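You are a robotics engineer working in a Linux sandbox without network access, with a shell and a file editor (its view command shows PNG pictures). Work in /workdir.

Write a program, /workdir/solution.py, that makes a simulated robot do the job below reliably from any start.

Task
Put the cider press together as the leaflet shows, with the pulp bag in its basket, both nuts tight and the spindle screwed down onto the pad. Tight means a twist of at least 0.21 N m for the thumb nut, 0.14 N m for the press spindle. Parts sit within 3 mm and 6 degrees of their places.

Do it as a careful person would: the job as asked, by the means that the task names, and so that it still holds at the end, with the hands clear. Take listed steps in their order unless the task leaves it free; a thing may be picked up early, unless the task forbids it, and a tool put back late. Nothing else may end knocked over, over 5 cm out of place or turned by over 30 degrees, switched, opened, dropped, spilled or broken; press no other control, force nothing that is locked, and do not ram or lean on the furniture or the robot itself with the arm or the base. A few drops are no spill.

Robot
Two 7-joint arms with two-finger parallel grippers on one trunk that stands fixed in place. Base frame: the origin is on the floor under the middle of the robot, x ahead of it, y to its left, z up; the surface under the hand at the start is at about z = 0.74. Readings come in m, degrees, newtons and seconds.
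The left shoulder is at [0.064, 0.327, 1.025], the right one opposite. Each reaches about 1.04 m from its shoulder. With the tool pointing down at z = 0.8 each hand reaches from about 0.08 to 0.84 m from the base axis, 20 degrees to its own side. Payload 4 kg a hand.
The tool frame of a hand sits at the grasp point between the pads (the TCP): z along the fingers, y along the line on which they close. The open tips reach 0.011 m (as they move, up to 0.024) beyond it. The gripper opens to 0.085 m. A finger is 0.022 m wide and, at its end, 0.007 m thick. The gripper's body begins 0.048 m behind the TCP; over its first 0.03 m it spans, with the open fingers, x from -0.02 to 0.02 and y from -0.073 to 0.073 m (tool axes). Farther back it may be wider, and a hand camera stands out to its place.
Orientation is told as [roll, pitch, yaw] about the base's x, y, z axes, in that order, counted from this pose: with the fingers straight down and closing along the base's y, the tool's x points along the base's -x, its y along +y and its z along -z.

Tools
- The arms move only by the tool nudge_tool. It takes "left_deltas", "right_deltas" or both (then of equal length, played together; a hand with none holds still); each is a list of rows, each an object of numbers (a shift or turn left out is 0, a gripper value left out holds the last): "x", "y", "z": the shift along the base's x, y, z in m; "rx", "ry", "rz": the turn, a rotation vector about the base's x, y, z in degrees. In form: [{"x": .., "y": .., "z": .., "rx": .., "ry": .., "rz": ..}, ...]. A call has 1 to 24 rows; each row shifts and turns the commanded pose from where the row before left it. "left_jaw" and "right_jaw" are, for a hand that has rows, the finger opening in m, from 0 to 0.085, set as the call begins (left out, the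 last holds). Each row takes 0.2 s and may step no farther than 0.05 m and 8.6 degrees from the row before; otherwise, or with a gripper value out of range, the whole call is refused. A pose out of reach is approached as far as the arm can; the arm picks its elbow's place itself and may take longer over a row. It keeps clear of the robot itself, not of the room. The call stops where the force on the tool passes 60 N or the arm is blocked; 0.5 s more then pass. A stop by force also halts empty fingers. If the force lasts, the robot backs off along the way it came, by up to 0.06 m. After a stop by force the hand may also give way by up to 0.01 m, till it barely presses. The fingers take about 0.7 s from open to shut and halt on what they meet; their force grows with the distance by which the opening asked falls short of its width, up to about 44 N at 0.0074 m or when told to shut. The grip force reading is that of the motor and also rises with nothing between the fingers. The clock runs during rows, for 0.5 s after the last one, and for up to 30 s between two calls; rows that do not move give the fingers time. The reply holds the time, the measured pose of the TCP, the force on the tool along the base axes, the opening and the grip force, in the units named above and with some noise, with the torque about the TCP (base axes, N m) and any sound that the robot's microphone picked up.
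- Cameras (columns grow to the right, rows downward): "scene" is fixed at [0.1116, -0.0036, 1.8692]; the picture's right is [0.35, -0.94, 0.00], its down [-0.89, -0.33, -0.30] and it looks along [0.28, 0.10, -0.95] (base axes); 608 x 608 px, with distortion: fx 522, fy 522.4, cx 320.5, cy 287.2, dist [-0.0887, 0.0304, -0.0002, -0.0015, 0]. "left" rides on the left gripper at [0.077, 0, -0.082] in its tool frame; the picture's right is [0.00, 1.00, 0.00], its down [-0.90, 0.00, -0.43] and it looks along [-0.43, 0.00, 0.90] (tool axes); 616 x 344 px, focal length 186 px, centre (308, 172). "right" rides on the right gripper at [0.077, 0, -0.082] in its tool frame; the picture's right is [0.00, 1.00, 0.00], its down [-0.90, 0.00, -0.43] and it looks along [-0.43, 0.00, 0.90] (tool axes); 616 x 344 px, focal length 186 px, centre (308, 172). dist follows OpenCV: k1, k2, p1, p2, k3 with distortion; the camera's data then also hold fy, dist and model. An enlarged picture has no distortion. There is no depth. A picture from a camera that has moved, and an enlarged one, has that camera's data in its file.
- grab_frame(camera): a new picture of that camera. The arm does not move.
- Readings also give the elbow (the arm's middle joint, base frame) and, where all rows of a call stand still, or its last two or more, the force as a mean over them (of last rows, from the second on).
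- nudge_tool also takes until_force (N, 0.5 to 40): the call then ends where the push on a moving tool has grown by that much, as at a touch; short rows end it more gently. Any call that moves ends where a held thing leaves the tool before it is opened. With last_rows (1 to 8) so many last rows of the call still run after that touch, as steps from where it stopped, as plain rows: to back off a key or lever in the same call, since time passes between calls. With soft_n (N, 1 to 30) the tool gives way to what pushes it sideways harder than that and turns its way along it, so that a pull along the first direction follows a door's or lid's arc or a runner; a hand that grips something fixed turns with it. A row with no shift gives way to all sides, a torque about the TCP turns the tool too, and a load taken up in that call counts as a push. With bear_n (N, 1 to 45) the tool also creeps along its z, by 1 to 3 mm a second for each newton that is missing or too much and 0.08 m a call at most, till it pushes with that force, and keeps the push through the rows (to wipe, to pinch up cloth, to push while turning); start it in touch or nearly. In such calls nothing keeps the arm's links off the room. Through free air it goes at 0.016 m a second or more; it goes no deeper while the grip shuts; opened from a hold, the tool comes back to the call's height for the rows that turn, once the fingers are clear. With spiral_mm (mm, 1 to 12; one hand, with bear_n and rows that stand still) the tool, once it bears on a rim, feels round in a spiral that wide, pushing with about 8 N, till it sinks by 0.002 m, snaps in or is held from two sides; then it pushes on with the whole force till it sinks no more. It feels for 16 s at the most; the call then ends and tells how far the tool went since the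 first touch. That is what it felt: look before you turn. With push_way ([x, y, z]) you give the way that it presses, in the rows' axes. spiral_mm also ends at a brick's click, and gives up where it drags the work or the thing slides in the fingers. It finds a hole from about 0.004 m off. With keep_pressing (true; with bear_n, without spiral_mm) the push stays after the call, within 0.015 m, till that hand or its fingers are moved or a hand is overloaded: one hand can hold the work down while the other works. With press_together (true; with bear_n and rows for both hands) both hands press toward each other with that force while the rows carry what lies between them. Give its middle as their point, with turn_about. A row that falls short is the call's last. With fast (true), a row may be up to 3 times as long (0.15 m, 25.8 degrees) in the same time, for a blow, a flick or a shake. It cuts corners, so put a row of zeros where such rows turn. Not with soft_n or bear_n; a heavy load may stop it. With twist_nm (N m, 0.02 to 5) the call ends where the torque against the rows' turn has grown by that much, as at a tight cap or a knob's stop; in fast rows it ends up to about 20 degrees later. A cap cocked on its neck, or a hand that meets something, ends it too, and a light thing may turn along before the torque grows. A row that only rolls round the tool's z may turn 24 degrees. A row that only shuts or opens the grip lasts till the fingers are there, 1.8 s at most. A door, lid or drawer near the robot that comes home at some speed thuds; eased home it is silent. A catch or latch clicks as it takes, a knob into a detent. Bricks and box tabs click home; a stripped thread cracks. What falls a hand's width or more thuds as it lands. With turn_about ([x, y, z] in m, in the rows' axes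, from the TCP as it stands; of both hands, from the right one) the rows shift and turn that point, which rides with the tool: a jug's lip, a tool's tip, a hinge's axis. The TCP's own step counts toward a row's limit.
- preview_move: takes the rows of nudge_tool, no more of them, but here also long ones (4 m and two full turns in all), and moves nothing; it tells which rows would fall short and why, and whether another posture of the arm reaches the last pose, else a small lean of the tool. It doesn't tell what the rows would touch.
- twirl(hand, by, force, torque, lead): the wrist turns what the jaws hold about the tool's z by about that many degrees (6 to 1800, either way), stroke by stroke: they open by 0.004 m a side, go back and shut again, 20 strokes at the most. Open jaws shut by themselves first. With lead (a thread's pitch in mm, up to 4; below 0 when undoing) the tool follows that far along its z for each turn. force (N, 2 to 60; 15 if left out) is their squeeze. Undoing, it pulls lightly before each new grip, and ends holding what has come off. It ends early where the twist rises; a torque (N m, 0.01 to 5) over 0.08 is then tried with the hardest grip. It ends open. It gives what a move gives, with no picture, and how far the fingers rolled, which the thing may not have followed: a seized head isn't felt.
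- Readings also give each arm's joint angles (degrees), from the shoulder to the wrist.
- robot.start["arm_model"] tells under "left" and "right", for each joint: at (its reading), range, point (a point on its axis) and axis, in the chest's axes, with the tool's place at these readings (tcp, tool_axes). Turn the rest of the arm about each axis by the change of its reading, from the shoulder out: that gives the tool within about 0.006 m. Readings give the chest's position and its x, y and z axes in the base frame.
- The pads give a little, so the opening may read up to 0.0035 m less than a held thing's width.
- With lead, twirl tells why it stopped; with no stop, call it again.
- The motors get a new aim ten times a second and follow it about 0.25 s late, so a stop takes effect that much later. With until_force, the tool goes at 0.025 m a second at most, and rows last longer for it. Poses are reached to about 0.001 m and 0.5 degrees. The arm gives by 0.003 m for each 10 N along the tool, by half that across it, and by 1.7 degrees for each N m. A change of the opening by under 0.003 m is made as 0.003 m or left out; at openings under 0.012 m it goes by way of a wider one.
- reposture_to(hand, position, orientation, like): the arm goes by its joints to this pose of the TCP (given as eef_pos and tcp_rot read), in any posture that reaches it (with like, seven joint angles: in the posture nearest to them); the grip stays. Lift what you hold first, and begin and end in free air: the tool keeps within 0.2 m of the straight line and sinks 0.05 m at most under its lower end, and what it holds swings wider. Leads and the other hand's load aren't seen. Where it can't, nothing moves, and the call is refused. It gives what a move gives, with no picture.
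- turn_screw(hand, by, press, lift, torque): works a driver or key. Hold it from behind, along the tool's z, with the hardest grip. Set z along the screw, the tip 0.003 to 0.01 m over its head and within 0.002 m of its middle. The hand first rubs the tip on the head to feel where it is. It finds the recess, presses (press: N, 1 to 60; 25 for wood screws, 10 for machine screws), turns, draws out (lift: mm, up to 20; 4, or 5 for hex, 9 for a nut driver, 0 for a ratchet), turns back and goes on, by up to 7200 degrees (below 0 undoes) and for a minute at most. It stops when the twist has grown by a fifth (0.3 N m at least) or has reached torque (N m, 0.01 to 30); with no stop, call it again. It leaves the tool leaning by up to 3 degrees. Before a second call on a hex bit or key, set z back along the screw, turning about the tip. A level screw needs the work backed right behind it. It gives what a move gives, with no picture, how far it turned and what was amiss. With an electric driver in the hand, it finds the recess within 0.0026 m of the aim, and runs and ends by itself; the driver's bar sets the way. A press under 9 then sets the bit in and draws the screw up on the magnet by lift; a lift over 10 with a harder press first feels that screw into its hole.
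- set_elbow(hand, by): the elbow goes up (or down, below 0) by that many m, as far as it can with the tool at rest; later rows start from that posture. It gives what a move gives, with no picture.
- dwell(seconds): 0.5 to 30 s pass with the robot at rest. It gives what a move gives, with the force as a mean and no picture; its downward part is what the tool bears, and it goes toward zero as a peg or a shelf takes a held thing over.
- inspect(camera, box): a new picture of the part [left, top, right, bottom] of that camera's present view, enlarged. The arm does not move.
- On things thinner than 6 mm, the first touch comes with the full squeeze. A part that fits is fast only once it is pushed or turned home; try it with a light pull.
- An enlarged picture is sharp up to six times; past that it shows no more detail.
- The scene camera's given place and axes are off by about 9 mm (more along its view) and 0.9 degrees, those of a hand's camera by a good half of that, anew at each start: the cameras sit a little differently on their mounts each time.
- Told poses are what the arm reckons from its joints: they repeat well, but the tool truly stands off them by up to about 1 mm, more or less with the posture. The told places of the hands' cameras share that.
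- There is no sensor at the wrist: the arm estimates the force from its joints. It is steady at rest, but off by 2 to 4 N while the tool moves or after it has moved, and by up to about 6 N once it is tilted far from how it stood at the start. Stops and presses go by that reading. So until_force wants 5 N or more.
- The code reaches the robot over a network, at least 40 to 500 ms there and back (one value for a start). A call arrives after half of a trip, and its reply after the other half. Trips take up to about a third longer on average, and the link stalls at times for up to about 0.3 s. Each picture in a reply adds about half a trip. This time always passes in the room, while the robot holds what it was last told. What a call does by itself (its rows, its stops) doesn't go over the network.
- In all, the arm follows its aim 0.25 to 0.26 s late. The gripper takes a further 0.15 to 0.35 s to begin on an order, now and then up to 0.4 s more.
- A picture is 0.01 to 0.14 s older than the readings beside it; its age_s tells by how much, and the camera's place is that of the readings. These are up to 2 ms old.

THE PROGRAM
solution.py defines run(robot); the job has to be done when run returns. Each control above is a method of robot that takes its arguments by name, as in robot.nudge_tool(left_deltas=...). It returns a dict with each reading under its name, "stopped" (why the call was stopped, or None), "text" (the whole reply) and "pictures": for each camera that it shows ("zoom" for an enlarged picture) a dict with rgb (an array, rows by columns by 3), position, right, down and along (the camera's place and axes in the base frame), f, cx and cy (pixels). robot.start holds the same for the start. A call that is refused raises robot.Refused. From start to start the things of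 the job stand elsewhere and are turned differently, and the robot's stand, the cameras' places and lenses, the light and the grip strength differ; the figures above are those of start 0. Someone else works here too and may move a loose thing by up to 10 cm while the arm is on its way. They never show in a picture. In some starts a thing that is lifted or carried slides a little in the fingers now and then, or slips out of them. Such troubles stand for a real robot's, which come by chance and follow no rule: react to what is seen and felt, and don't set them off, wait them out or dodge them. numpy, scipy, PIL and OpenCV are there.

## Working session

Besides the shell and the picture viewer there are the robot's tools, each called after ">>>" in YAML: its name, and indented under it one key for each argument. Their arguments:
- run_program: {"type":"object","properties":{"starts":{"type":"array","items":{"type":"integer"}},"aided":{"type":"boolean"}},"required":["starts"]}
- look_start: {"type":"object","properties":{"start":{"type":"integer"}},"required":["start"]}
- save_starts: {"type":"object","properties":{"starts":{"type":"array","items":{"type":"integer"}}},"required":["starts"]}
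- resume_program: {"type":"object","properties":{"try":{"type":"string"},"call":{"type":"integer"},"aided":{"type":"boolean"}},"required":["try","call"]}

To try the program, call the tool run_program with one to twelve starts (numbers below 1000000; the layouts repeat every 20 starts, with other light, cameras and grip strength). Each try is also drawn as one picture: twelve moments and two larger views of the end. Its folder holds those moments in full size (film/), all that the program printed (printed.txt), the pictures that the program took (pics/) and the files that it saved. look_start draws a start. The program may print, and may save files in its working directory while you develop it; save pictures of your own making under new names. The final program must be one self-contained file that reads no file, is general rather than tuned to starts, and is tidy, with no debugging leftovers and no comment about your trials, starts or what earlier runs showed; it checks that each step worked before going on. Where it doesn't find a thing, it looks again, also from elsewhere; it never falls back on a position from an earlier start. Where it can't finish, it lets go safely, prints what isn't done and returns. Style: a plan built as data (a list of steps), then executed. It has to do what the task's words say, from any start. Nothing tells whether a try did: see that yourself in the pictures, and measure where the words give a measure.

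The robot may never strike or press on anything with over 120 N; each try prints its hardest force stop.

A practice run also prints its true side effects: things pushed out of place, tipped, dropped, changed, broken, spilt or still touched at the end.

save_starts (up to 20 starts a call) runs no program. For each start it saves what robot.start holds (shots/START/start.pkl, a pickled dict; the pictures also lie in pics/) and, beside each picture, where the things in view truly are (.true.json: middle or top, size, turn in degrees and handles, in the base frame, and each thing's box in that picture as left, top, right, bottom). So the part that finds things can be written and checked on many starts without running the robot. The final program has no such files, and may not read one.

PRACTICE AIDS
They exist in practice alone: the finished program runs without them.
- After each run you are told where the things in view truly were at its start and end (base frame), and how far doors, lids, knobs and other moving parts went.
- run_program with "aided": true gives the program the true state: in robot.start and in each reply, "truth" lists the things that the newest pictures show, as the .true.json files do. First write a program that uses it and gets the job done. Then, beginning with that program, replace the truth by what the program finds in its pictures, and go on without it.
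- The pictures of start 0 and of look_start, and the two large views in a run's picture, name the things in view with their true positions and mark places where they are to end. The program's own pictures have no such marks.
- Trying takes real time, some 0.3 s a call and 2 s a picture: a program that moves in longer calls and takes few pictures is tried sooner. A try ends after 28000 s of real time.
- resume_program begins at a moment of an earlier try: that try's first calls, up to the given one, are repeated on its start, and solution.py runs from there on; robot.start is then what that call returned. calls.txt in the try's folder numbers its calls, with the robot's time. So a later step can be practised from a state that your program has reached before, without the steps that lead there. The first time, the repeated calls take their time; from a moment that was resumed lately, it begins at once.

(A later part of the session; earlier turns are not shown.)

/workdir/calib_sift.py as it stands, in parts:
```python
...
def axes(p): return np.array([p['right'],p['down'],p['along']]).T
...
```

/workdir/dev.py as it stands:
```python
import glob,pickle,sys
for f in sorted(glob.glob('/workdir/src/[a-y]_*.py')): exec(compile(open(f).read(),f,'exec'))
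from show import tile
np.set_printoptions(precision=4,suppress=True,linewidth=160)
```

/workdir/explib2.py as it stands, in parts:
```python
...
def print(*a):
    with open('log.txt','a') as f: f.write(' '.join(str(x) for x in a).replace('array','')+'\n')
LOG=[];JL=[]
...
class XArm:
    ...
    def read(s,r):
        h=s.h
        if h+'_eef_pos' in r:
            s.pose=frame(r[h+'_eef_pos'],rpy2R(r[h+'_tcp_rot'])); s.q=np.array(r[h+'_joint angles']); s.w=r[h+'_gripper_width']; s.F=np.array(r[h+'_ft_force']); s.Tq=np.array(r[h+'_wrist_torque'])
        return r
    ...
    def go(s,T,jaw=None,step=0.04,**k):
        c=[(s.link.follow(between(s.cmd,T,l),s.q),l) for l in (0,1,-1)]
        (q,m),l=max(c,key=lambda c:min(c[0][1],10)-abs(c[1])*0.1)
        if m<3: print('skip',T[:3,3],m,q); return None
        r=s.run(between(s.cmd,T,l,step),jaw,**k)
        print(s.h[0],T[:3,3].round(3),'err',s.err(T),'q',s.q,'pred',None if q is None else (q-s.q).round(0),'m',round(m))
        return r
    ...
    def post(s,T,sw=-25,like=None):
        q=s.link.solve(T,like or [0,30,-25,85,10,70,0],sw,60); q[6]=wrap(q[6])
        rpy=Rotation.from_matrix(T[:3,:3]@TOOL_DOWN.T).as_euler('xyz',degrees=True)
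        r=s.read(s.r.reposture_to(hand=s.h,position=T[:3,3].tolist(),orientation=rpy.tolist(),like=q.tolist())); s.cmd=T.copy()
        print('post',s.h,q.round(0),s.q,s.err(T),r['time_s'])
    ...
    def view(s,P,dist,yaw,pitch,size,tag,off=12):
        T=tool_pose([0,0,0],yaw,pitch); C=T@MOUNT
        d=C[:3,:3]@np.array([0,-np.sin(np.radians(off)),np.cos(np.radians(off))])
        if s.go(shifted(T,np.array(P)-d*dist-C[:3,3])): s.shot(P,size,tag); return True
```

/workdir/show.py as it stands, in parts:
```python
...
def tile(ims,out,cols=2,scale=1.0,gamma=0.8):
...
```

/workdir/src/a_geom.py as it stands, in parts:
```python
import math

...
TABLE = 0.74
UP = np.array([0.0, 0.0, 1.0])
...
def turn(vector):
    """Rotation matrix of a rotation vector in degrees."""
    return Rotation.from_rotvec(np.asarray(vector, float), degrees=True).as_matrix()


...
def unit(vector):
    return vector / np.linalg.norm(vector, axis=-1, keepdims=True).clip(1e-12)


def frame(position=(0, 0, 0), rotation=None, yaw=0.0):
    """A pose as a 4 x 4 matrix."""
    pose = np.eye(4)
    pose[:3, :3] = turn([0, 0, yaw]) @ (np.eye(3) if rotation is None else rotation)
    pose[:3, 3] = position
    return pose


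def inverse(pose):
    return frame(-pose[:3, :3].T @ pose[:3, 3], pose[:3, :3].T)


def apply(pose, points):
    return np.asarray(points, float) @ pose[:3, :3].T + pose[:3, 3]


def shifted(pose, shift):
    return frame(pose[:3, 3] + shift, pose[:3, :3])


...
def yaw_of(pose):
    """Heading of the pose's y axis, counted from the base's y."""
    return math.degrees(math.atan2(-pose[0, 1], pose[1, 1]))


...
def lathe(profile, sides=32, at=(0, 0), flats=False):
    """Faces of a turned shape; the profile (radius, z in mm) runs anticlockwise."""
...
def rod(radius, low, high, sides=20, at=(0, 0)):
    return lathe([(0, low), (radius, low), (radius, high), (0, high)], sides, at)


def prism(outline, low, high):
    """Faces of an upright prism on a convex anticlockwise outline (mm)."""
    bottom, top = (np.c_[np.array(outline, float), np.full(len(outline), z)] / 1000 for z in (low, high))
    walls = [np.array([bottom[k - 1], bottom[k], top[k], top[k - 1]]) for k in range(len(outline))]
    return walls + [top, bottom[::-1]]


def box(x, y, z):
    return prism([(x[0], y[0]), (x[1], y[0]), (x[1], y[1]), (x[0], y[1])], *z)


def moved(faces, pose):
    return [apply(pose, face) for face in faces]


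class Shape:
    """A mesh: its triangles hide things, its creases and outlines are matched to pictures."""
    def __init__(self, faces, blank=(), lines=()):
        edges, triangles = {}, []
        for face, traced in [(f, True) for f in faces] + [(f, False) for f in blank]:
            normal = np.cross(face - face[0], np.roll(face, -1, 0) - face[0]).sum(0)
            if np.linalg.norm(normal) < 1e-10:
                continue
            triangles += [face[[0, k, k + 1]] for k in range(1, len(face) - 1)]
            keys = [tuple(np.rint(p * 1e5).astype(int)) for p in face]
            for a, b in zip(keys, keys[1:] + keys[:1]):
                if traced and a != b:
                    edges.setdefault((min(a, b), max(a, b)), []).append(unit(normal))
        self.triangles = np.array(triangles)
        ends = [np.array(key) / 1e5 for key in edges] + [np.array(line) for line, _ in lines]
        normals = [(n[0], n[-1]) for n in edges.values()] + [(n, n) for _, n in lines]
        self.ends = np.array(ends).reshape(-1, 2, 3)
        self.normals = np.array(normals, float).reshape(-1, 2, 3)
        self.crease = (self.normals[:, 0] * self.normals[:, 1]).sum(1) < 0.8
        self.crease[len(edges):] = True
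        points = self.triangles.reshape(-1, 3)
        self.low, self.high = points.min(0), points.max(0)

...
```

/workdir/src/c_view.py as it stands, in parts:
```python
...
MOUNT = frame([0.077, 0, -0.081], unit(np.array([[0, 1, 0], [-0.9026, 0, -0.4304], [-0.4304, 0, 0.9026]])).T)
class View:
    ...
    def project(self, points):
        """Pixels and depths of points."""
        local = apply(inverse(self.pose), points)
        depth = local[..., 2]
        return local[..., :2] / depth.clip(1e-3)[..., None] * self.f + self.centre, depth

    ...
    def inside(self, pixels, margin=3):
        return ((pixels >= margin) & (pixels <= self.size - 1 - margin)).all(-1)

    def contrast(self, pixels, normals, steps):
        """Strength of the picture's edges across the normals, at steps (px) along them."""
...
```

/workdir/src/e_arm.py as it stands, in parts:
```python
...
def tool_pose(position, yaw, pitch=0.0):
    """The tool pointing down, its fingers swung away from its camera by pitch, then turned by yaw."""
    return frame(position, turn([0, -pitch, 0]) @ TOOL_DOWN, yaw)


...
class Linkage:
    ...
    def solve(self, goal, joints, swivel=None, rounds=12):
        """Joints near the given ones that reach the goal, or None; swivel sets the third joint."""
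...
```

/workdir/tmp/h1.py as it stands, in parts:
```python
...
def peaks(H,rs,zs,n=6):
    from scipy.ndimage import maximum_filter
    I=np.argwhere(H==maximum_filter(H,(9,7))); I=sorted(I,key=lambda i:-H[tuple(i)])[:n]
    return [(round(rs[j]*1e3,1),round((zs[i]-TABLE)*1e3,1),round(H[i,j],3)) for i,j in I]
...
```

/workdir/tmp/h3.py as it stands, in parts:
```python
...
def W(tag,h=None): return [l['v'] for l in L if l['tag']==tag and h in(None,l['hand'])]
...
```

View /workdir/tmp/a.png

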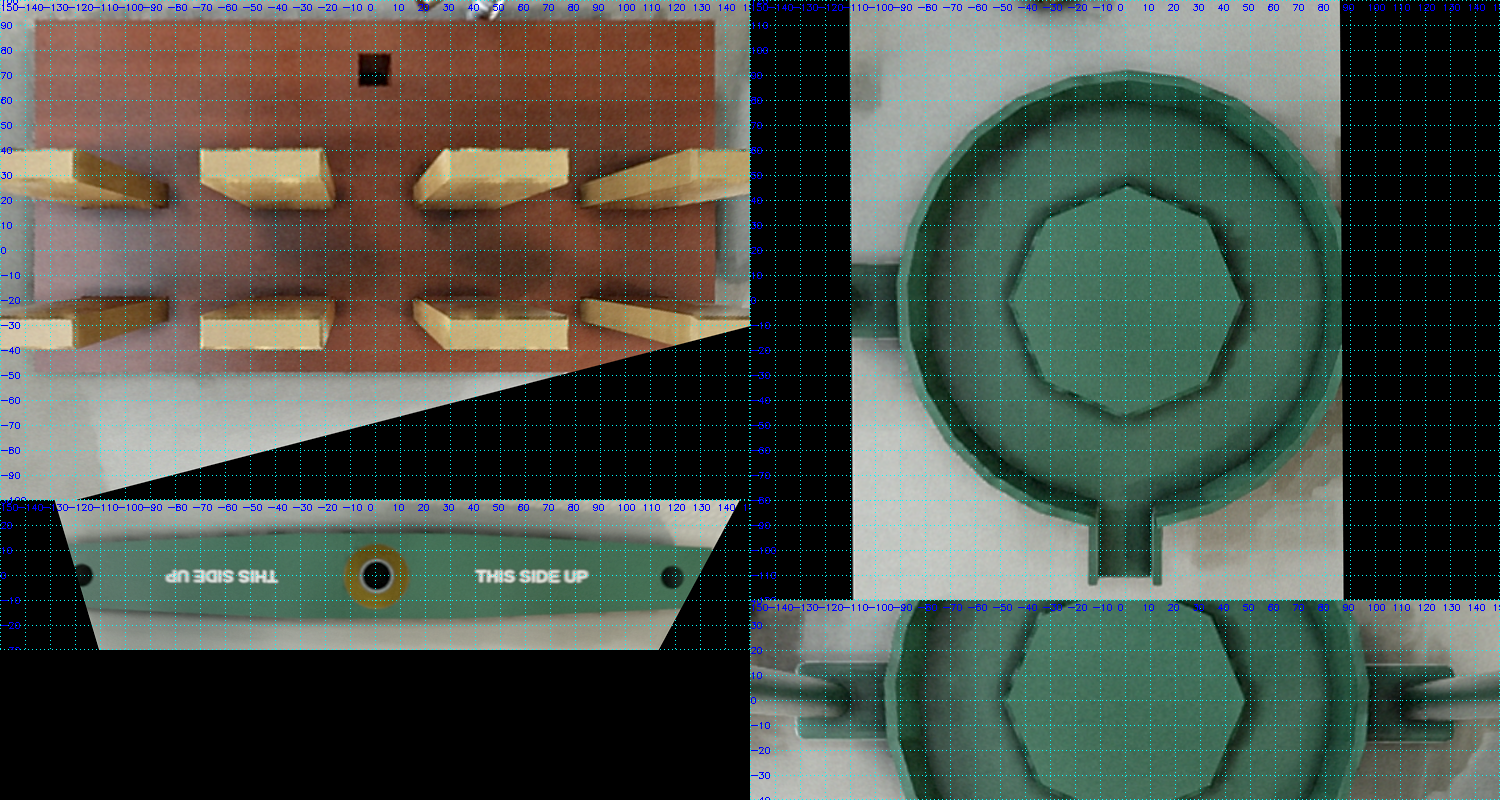

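```bash
cd /workdir; cat >> src/c_view.py <<'E'
    def hidden(self, points, triangles):
        """Which points lie behind one of the triangles."""
        camera = self.pose[:3, 3]
        a, b, c = (triangles[:, k] - camera for k in range(3))
        volume = (np.cross(a, b) * c).sum(1)
        pixels, depth = self.project(triangles)
        off = ((pixels < 0).all(1) | (pixels > self.size).all(1)).any(1) & (depth > 0).all(1)
        keep = (volume < -1e-13) & ~off & (depth > 0).any(1)
        a, b, c, volume = a[keep], b[keep], c[keep], volume[keep, None]
        rays = (points - camera).astype(np.float32)
        u, v, w = (rays @ (np.cross(p, q) / volume).T.astype(np.float32) for p, q in ((b, c), (c, a), (a, b)))
        beyond = 1 + 0.0008 / np.linalg.norm(rays, axis=1, keepdims=True)
        return ((u >= 0) & (v >= 0) & (w >= 0) & (u + v + w > beyond)).any(1)

    def outline(self, shape, pose, blockers=(), most=500):
        """Points on the shape's edges that this picture shows, and their directions (shape's frame)."""
        camera = apply(inverse(pose), self.pose[:3, 3])
        facing = np.einsum("eki,ei->ek", shape.normals, camera - shape.ends.mean(1)) > 0
        ends = shape.ends[(shape.crease & facing.any(1)) | (facing[:, 0] != facing[:, 1])]
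        pixels, depth = self.project(apply(pose, ends))
        lengths = np.linalg.norm(np.diff(pixels.clip(-200, self.size + 200), axis=1)[:, 0], axis=1)
        lengths *= (depth > 0.02).all(1)
        if lengths.sum() < 10:
            return np.zeros((0, 3)), np.zeros((0, 3))
        total = np.cumsum(lengths)
        marks = np.arange(1.0, total[-1], max(2.0, total[-1] / (2 * most)))
        index = np.searchsorted(total, marks)
        along = ends[index, 1] - ends[index, 0]
        points = ends[index, 1] - along * ((total[index] - marks) / lengths[index])[:, None]
        seen = self.inside(self.project(apply(pose, points))[0])
        points, along = points[seen], along[seen]
        solids = [(shape, pose), (fingers(round(self.opening, 3)), self.tool), *blockers]
        seen = ~self.hidden(apply(pose, points), np.concatenate([apply(p, s.triangles) for s, p in solids]))
        return points[seen], unit(along[seen])


class Trace:
    """The edges that a picture has across a shape's outline."""

    def __init__(self, view, outline, pose, axes, reach):
        points, along = apply(pose, outline[0]), outline[1] @ pose[:3, :3].T
        camera = view.pose
        self.pixels, depth = view.project(points)
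        normals = unit(view.project(points + 1e-4 * along)[0] - self.pixels)[:, ::-1] * [1, -1]
        local = apply(inverse(camera), points)
        pull = np.c_[normals, -(normals * local[:, :2]).sum(1) / depth] * (view.f / depth)[:, None]
        world = pull @ camera[:3, :3].T
        self.by_pose = np.c_[world @ axes / 1000, np.radians(np.cross(points - pose[:3, 3], world) @ axes)]
        self.by_mount = -np.c_[pull / 1000, np.radians(np.cross(local, pull))]
        self.steps = np.arange(-reach - 1, reach + 2.0)
        strength = view.contrast(self.pixels, normals, self.steps)
        left, middle, right = strength[:, :-2], strength[:, 1:-1], strength[:, 2:]
        floor = 0.008 + 2.5 * view.grain
        self.peaks = ((middle > left) & (middle >= right)) * middle ** 2 / (middle ** 2 + floor ** 2)
        self.places = self.steps[1:-1] + (0.5 * (right - left) / (2 * middle - left - right).clip(1e-9)).clip(-0.5, 0.5)

    def nearest(self, width):
        """Offset of the likeliest edge at each point, and how well it matches."""
        match = self.peaks * np.exp(-0.5 * (self.places / width) ** 2)
        rows, best = np.arange(len(match)), match.argmax(1)
        return self.places[rows, best], match[rows, best]

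    def votes(self, moves, width):
        """How well the edges match after each of these small moves."""
        span = self.peaks.shape[1]
        offsets = np.arange(span) - span // 2
        spread = np.zeros_like(self.peaks)
        for shift in range(-math.ceil(2 * width), math.ceil(2 * width) + 1):
            gap = np.roll(self.places, shift, 1) - offsets
            spread = np.maximum(spread, np.roll(self.peaks, shift, 1) * np.exp(-0.5 * (gap / width) ** 2))
        index = np.rint(self.by_pose @ moves.T).astype(int).clip(-(span // 2), span // 2) + span // 2
        return np.take_along_axis(spread, index, 1).sum(0)


def nudged(pose, axes, move):
    """The pose after a shift (mm) and a turn (degrees) given in these axes."""
    return frame(pose[:3, 3] + axes @ move[:3] / 1000, turn(axes @ move[3:]) @ pose[:3, :3])


def sweep(shape, pose, views, span, axes=np.eye(3), blockers=()):
    """The pose within the span (mm, degrees) whose outline lies on most edges."""
    span = np.array(span, float)
    for _ in range(2):
        outlines = [(v, v.outline(shape, pose, blockers, 250)) for v in views]
        outlines = [(v, o) for v, o in outlines if len(o[0])]
        if not outlines:
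            break
        rates = np.abs(np.concatenate([Trace(v, o, pose, axes, 1).by_pose for v, o in outlines]))
        rates = np.percentile(rates, 85, axis=0)
        width = 1.5
        while np.prod(2 * np.ceil(span * rates / width) + 1) > 6000:
            width *= 1.15
        counts = np.ceil(span * rates / width).astype(int)
        grids = [np.linspace(-s, s, 2 * n + 1) if n else [0.0] for s, n in zip(span, counts)]
        moves = np.stack(np.meshgrid(*grids), -1).reshape(-1, 6)
        reach = math.ceil(np.linalg.norm(span * rates) + 2 * width)
        votes = sum(Trace(v, o, pose, axes, reach).votes(moves, 0.8 * width) for v, o in outlines)
        pose = nudged(pose, axes, moves[votes.argmax()])
        span = np.minimum(span, np.maximum(0.3 * span, 2 * span / counts.clip(1)))
    return pose


def fit(shape, pose, views, doubt, axes=np.eye(3), blockers=(), mount_doubt=None, widths=(3, 2, 1.5, 1.2, 1.2)):
    """Lay a shape's outline on the pictures' edges; gives its pose and the share of the outline that matches.

    doubt holds how far each shift (mm) and turn (degrees) is expected to be off. With mount_doubt
    the views' common mount is corrected as well.
    """
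    doubt = np.r_[doubt, np.zeros(6) if mount_doubt is None else mount_doubt]
    gone, share = np.zeros(12), 0.0
    for count, width in enumerate(widths):
        if count % 3 == 0:
            outlines = [(v, v.outline(shape, pose, blockers)) for v in views]
        traces = [Trace(v, o, pose, axes, math.ceil(3 * width)) for v, o in outlines if len(o[0])]
        if sum(len(t.pixels) for t in traces) < 12:
            return pose, 0.0
        offsets, matches = np.concatenate([t.nearest(width) for t in traces], 1)
        rates = np.concatenate([np.c_[t.by_pose, t.by_mount] for t in traces]) * doubt
        weighted = rates.T * (matches / (4 * width ** 2))
        step = np.linalg.solve(weighted @ rates + np.eye(12), weighted @ offsets - gone)
        gone += step
        pose, share = nudged(pose, axes, (step * doubt)[:6]), float(matches.mean())
        if mount_doubt is not None:
            views[0].mount[:] = views[0].mount @ nudged(np.eye(4), np.eye(3), (step * doubt)[6:])
    return pose, share

E
cat > src/b_parts.py <<'E'
# ---------------------------------------------------------------- the parts (mm, z from the underside)

def loop(points, normal=UP):
    """Lines drawn round a flat outline."""
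    points = np.asarray(points, float) / 1000
    return [((points[k - 1], points[k]), normal) for k in range(len(points))]


def circle(radius, z, at=(0, 0), sides=24):
    angles = np.arange(sides) * 2 * math.pi / sides
    return loop(np.c_[at[0] + radius * np.cos(angles), at[1] + radius * np.sin(angles), np.full(sides, z)])


def rectangle(x, y, z):
    return loop([(x[0], y[0], z), (x[1], y[0], z), (x[1], y[1], z), (x[0], y[1], z)])


def base_shape(floor=36, rim=50, boss=42, post=118, shoulder=157, arm=29, outer=92, inner=88, flat=43.2):
    wall = [f for f in lathe([(outer - 3, floor), (outer, rim), (inner, rim), (inner - 4, floor)], 24)]
    wall = [f for f in wall if not (f[:, 1].mean() < 0 and abs(f[:, 0].mean()) < 0.015)]
    faces = lathe([(flat + 1.3, boss - 3), (flat, boss), (0, boss)], 8, flats=True)
    lines = []
    blank = wall + rod(outer - 3, floor - 6, floor, 24) + box((-15, 15), (-114, -85), (floor - 4, rim - 0.5))
    for radius in (outer, inner):
        lines += [line for line in circle(radius, rim) if line[0][0][1] + line[0][1][1] > -0.172]
    for side in (-1, 1):
        at = (side * post, 0)
        faces += lathe([(7, arm), (7, shoulder), (4, shoulder), (4, 181), (3, 182), (0, 182)], 16, at)
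        blank += box(sorted((side * 85, side * 134)), (-15, 15), (arm - 8, arm))
        corners = [(side * 96, -15, arm), (side * 134, -15, arm), (side * 134, 15, arm), (side * 96, 15, arm)]
        lines += loop(corners)[1:] + loop([(side * 14.5, -92, rim), (side * 14.5, -114, rim)])[1:]
    return Shape(faces, blank, lines)


def ring_shape():
    lines = []
    for k in range(8):
        place = frame(yaw=22.5 + 45 * k)
        lines += [(apply(place, line), n) for line, n in rectangle((48, 60), (-18, 18), 24)]
    return Shape(lathe([(45.5, 0), (62.5, 0), (62.5, 24), (45.5, 24), (45.5, 0)], 8, flats=True), lines=lines)


def hoop_shape(lip=50, outer=62.5, top=21, under=18, skirt=65.5, waist=6):
    seen = lathe([(skirt, 0), (outer, waist), (outer, top), (lip, top), (lip, under)], 8, flats=True)
    return Shape(seen, lathe([(lip, under), (59.5, under), (59.5, waist), (skirt, 0)], 8, flats=True))


def stave_shape(bevel=1.0, run=2.0):
    body = [(16.5 - bevel, 4.5 - bevel, 0), (16.5, 4.5, run), (16.5, 4.5, 92 - run), (16.5 - bevel, 4.5 - bevel, 92)]
    rings = [np.array([(-x, -y, z), (x, -y, z), (x, y, z), (-x, y, z)]) / 1000 for x, y, z in body]
    walls = [np.array([a[k - 1], a[k], b[k], b[k - 1]]) for a, b in zip(rings, rings[1:]) for k in range(4)]
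    return Shape(walls + [rings[-1], rings[0][::-1]])


def bag_shape(body=40, shoulder=56, neck=8, top=62, crown=10.5):
    return Shape(lathe([(body - 3, 0), (body, 8), (body, shoulder - 6), (body - 7, shoulder + 3)], 24)
                 + lathe([(neck, top + 8), (crown, 88), (0, 88)], 16),
                 lathe([(body - 7, shoulder + 3), (neck, top), (neck, top + 8)], 24))


def beam_shape(waist=30, end=12, hole=118, bush=13, bore=6.5):
    half = [(waist, -17), (134, -end), (134, end), (waist, 17)]
    lines = circle(bush, 16) + circle(bore, 16) + circle(4.7, 16, (hole, 0)) + circle(4.7, 16, (-hole, 0))
    return Shape(prism(half + [(-x, -y) for x, y in half], 0, 16), lines=lines)


def spindle_shape(shaft=6, neck=66, top=84, head=11, bar=75, thick=4, half=40):
    across = frame([0, 0, bar / 1000], turn([0, 90, 0]))
    return Shape(lathe([(0, 0), (shaft - 1, 0), (shaft, 1), (shaft, neck), (head, neck), (head, top - 1),
                        (head - 1, top), (0, top)], 20) + moved(rod(thick, -half, half, 14), across))


def rack_shape(top=26, half=136, near=-49, far=93, hole=72):
    return Shape(box((-half, half), (near, far), (0, top)), lines=rectangle((-6.6, 6.6), (hole - 6.6, hole + 6.6), top))


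def pad_shape(under=7, spigot=16):
    return Shape(lathe([(0, 0), (spigot, 0), (spigot, under), (22, under), (22, 15), (21, 16), (0, 16)]), lines=circle(8, 16))


def plate_shape():
    return Shape(lathe([(17, 0), (44, 0), (46, 2), (46, 12), (25, 12), (25, 30), (17, 30), (17, 0)]))


def nut_shape():
    return Shape(lathe([(4, 0), (14.3, 0), (14.3, 14), (4, 14), (4, 0)], 24))


def reach_of_tips(opening):
    """How far the finger tips stand beyond the TCP at this opening."""
    return float(np.interp(opening, [0, 0.02, 0.04, 0.06, 0.085], [0.024, 0.0238, 0.0222, 0.0188, 0.011]))


@functools.lru_cache(None)
def fingers(opening):
    """The gripper in its own frame, a little larger than it is."""
    gap, tip = 500 * opening, 1000 * reach_of_tips(opening)
    faces = box((-22, 22), (-40, 40), (-120, -48))
    for side in (-1, 1):
        for x, y, z in (((-12, 12), (gap - 0.7, gap + 8.5), (tip - 39, tip + 1)),
                        ((-9, 9), (gap + 6, gap + 16), (tip - 45, tip - 4)),
                        ((-21, 21), (gap, gap + 22), (tip - 60, tip - 36)),
                        ((-21, 21), (gap, 75), (-80, tip - 52))):
            faces += box(x, sorted((side * y[0], side * y[1])), z)
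    return Shape([], faces)

E
sed -i 's/^import math$/import functools\nimport math/' src/a_geom.py
cat >> dev.py <<'E'
def overlay(v,items,blockers=(),scale=1):
    a=v.rgb.astype(float); im=(255*np.clip(a/np.percentile(a,99.7),0,1)**0.8).astype(np.uint8)
    if scale!=1: im=cv2.resize(im,None,fx=scale,fy=scale,interpolation=cv2.INTER_CUBIC)
    for k,(s,T) in enumerate(items):
        o=v.outline(s,T,list(blockers)+[x for j,x in enumerate(items) if j!=k],400)[0]
        for p in v.project(apply(T,o))[0]: 
            x,y=np.rint((p+0.5)*scale-0.5).astype(int); im[y,x]=(255,0,255); im[min(y+1,im.shape[0]-1),x]=(255,0,255)
    return im
def crop(v,im,s,T,pad=15):
    p=v.project(apply(T,s.corners()))[0]; a=np.clip(p.min(0)-pad,0,v.size-2).astype(int); b=np.clip(p.max(0)+pad,a+2,v.size).astype(int)
    return im[a[1]:b[1],a[0]:b[0]]
E
cat > tmp/h5.py <<'E'
from h3 import *
import inspect,time
def score(s,T,views):
    t=[Trace(v,o,T,np.eye(3),4).nearest(1.5)[1] for v in views for o in [v.outline(s,T,(),1500)] if len(o[0])]
    return np.concatenate(t).mean()
def tune(fn,T,views,span,names=None,doubt=(3,3,0,0,0,2),steps=(-3,-2,-1,-0.5,0.5,1,2,3)):
    P={k:p.default for k,p in inspect.signature(fn).parameters.items()}
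    s=fn(**P); t0=time.time(); T=sweep(s,T,views,span); t1=time.time(); T,q=fit(s,T,views,doubt); print(fn.__name__,T[:3,3],yaw_of(T),round(q,3),round(t1-t0,2),round(time.time()-t1,2))
    for it in range(2):
        for k in (P if names is None else names):
            sc={d:score(fn(**{**P,k:P[k]+d}),T,views) for d in (0,)+steps}; P[k]+=max(sc,key=sc.get)
        s=fn(**P); T,q=fit(s,T,views,doubt)
    print('  ',P,T[:3,3],yaw_of(T),round(q,3)); return s,T
if __name__=='__main__':
    sp=(4,4,0,0,0,3); out=[]
    s,T=tune(base_shape,frame([0.425,0.101,TABLE],yaw=-90),W('base','left')[::2]+W('post'),sp); out+=[overlay(v,[(s,T)]) for v in W('base','left')[7:8]+W('post')[:1]]
    s,T=tune(spindle_shape,frame([0.565,0.339,TABLE],yaw=-70),W('spindle')+W('rack')+W('hole'),(5,5,0,0,0,5)); out+=[overlay(v,[(s,T)]) for v in W('spindle')]
    s,T=tune(rack_shape,frame([0.4786,0.406,TABLE],yaw=-104),W('spindle')+W('rack')+W('hole'),sp); out+=[overlay(v,[(s,T)]) for v in W('rack')[1:]]
    s,T=tune(bag_shape,frame([0.273,0.518,TABLE]),W('bag'),sp); out+=[overlay(v,[(s,T)]) for v in W('bag')[1:]]
    s,T=tune(hoop_shape,frame([0.364,-0.138,TABLE],yaw=-96),W('hoop'),sp); out+=[overlay(v,[(s,T)]) for v in W('hoop')[1:]]
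    s,T=tune(stave_shape,frame([0.449,0.38,0.746],yaw=-104),W('stave'),sp,steps=(-0.6,-0.3,0.3,0.6,1)); out+=[overlay(v,[(s,T)]) for v in W('stave')[1:]]
    s,T=tune(pad_shape,frame([0.256,0.187,TABLE]),W('post')[:1]+W('padheld'),sp)
    s,T=tune(beam_shape,frame([0.571,-0.203,TABLE],yaw=-84),W('beam'),sp)
    tile(out,'tmp/a.png',3,gamma=1)
E
./py tmp/h5.py
```

```text
base_shape [0.4247 0.1012 0.74  ] -89.98010124272187 0.685 0.12 0.1
   {'floor': 36, 'rim': 49.5, 'boss': 42.5, 'post': 118.5, 'shoulder': 156.5, 'arm': 29, 'outer': 92, 'inner': 88, 'flat': 43.2} [0.4247 0.1012 0.74  ] -89.95750199122831 0.697
spindle_shape [0.564  0.3382 0.74  ] -69.88335869057225 0.419 0.08 0.03
   {'shaft': 6, 'neck': 64, 'top': 85, 'head': 12.5, 'bar': 75, 'thick': 4, 'half': 40.5} [0.5641 0.3386 0.74  ] -70.23084761710643 0.586
rack_shape [0.4795 0.406  0.74  ] -103.84285439731205 0.428 0.04 0.04
   {'top': 27.5, 'half': 135.5, 'near': -49, 'far': 90, 'hole': 70} [0.4799 0.4062 0.74  ] -104.1104925693734 0.672
bag_shape [0.2736 0.519  0.74  ] 4.71459614473869 0.366 0.04 0.03
   {'body': 40.5, 'shoulder': 61, 'neck': 5, 'top': 59, 'crown': 11.0} [0.2732 0.5191 0.74  ] 4.020214303373949 0.46
hoop_shape [ 0.3629 -0.1388  0.74  ] -96.03449504539155 0.68 0.02 0.02
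   {'lip': 49.5, 'outer': 62.5, 'top': 21, 'under': 21, 'skirt': 63.5, 'waist': 5.5} [ 0.363  -0.1389  0.74  ] -96.09291029445797 0.8
stave_shape [0.4478 0.38   0.746 ] -104.12020266082264 0.444 0.1 0.02
   {'bevel': 0.4, 'run': 1.7} [0.4477 0.38   0.746 ] -104.17626279489022 0.511
pad_shape [0.2567 0.1876 0.74  ] -2.583319884046809 0.656 0.02 0.01
   {'under': 6.5, 'spigot': 16.5} [0.2565 0.1875 0.74  ] -2.1230944493416946 0.685
beam_shape [ 0.5708 -0.2038  0.74  ] -84.13465048478692 0.862 0.04 0.02
   {'waist': 30, 'end': 12, 'hole': 118.5, 'bush': 13, 'bore': 5.5} [ 0.5708 -0.2039  0.74  ] -84.13421556267593 0.884
```

View /workdir/tmp/a.png

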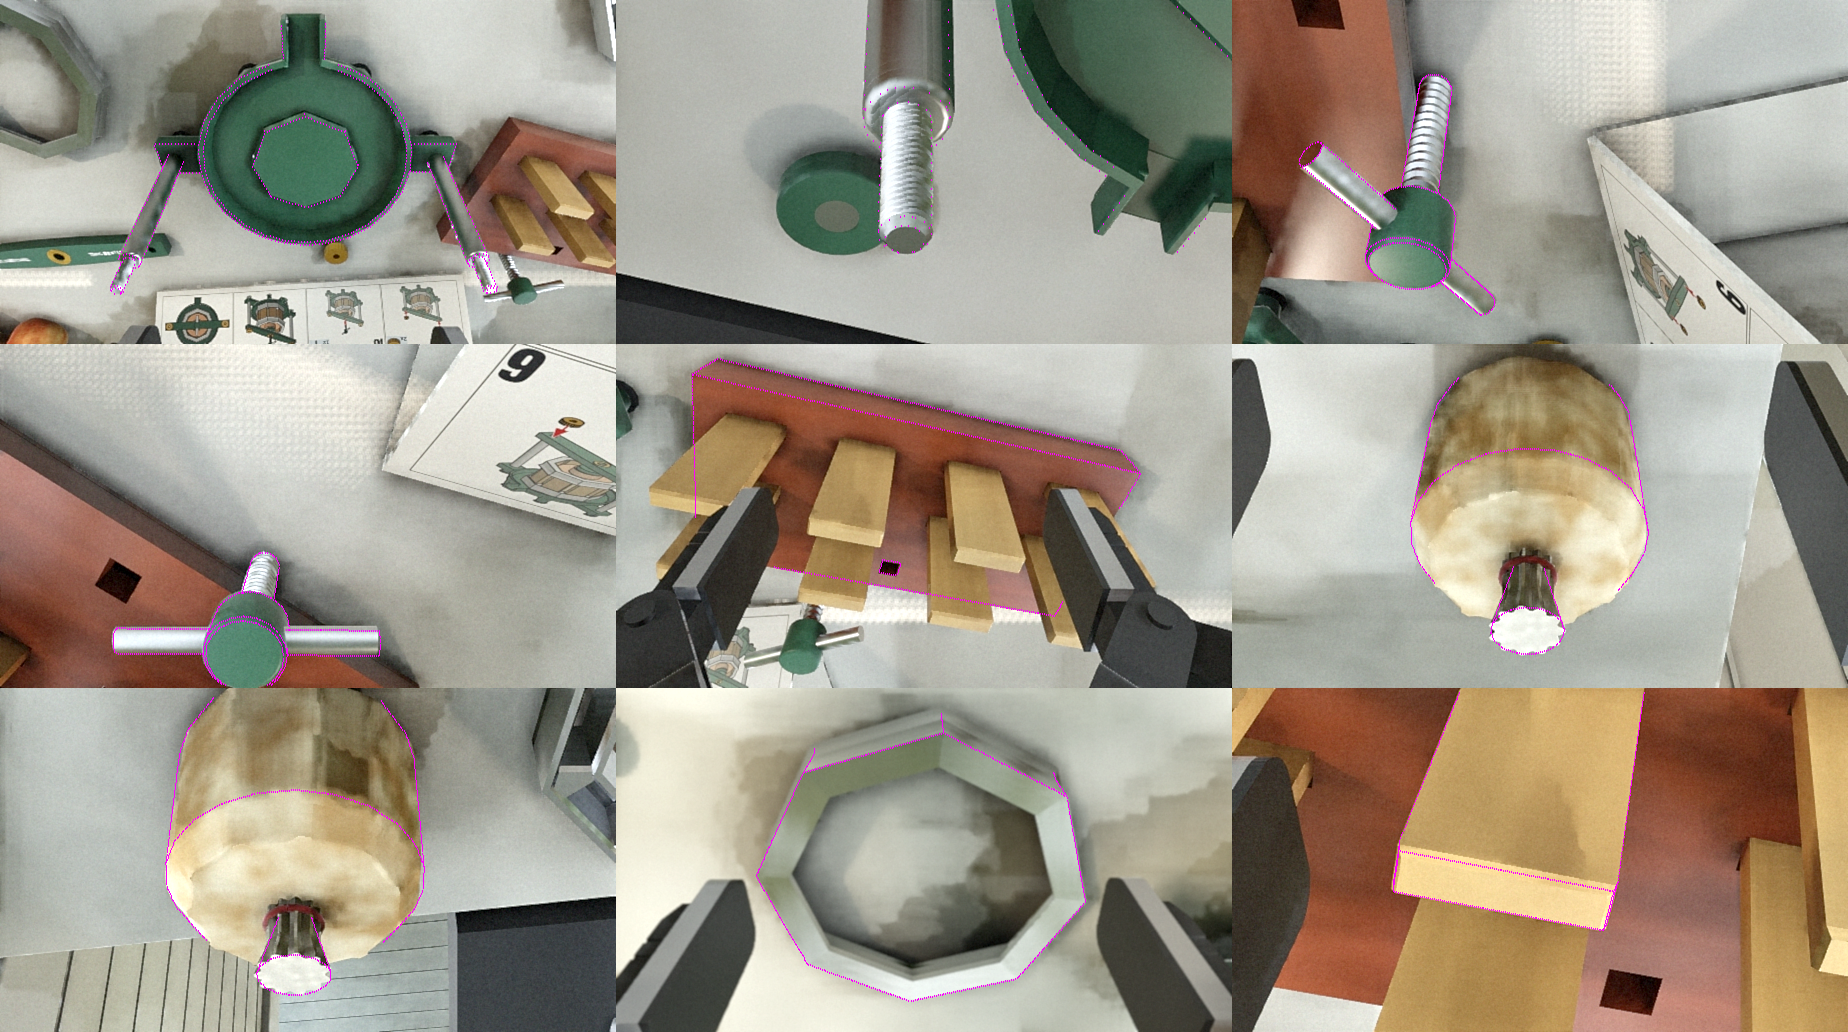

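```bash
cd /workdir; python3 - <<'E'
s=open('src/b_parts.py').read()
s=s.replace("floor=36, rim=50, boss=42, post=118, shoulder=157,","floor=36, rim=50, boss=42, post=118.3, shoulder=157,")
s=s.replace("shaft=6, neck=66, top=84, head=11, bar=75, thick=4, half=40","shaft=5.8, neck=64, top=85, head=12.3, bar=75, thick=4, half=40")
s=s.replace("top=26, half=136, near=-49, far=93, hole=72","top=27, half=135.5, near=-47, far=92, hole=72")
s=s.replace("body=40, shoulder=56, neck=8, top=62, crown=10.5","body=40.3, shoulder=60, neck=7, top=63, crown=10.8")
s=s.replace("bevel=1.0, run=2.0","bevel=0.7, run=1.5").replace("hole=118, bush=13, bore=6.5","hole=118.3, bush=13, bore=6.3")
s=s.replace("lip=50, outer=62.5","lip=49.6, outer=62.5")
open('src/b_parts.py','w').write(s)
s=open('src/a_geom.py').read()
s=s.replace("        self.crease[len(edges):] = True\n","        self.crease |= np.array([len(n) == 1 for n in edges.values()] + [True] * len(lines), bool)\n")
open('src/a_geom.py','w').write(s)
E
cat > body.py <<'E'
def run(robot):
    np.set_printoptions(suppress=True,linewidth=200,precision=4)
    l=XArm(robot,'left');r=XArm(robot,'right')
    HL=tool_pose([0.42,0.45,1.08],90); HR=tool_pose([0.42,-0.45,1.08],-90)
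    r.post(HR); l.post(HL)
    B=[t for t in robot.start['truth'] if t['name']=='press base'][0]
    B=np.r_[np.array(B['centre'][:2])+0.0125*np.array([-np.sin(np.radians(B['yaw'])),np.cos(np.radians(B['yaw']))]),0.79]
    for a,s,H,ys in ((l,1,HL,(0.52,0.3,0.08)),(r,-1,HR,(0.46,0.24,0.02))):
        for y in ys:
            T=tool_pose([0,0,0],s*90,-12); C=T@MOUNT
            if a.go(shifted(T,np.array([0.48,s*y,1.14])-C[:3,3])):
                x=robot.inspect(camera=a.h,box=[103,0,513,229])
                LOG.append(dict(tag='survey',hand=a.h,pic=x['pictures']['zoom'],T=a.pose,q=a.q,w=a.w,truth=x.get('truth')))
        az=np.degrees(np.arctan2(s*B[1]-0.33,B[0]-0.06))
        for yaw,pitch,d in ((30,-15,0.33),(90,20,0.33),(180,25,0.33),(270,20,0.33),(180,0,0.28)):
            a.view(B,d,s*(yaw+az),pitch,0.24,'base')
        a.go(H)
    pickle.dump(LOG,open('log.pkl','wb'))
E
cat src/a_geom.py src/b_parts.py src/c_view.py src/e_arm.py explib2.py body.py > solution.py
./py - <<'E'
from dev import *
L=pickle.load(open('runs/007_start0/log.pkl','rb'))
tile([L[1]['pic']['rgb'][10:130,230:450],L[2]['pic']['rgb'][90:290,160:500][:200,:]],'tmp/a.png',2,2.5)
E
```

```text
(no output)
```

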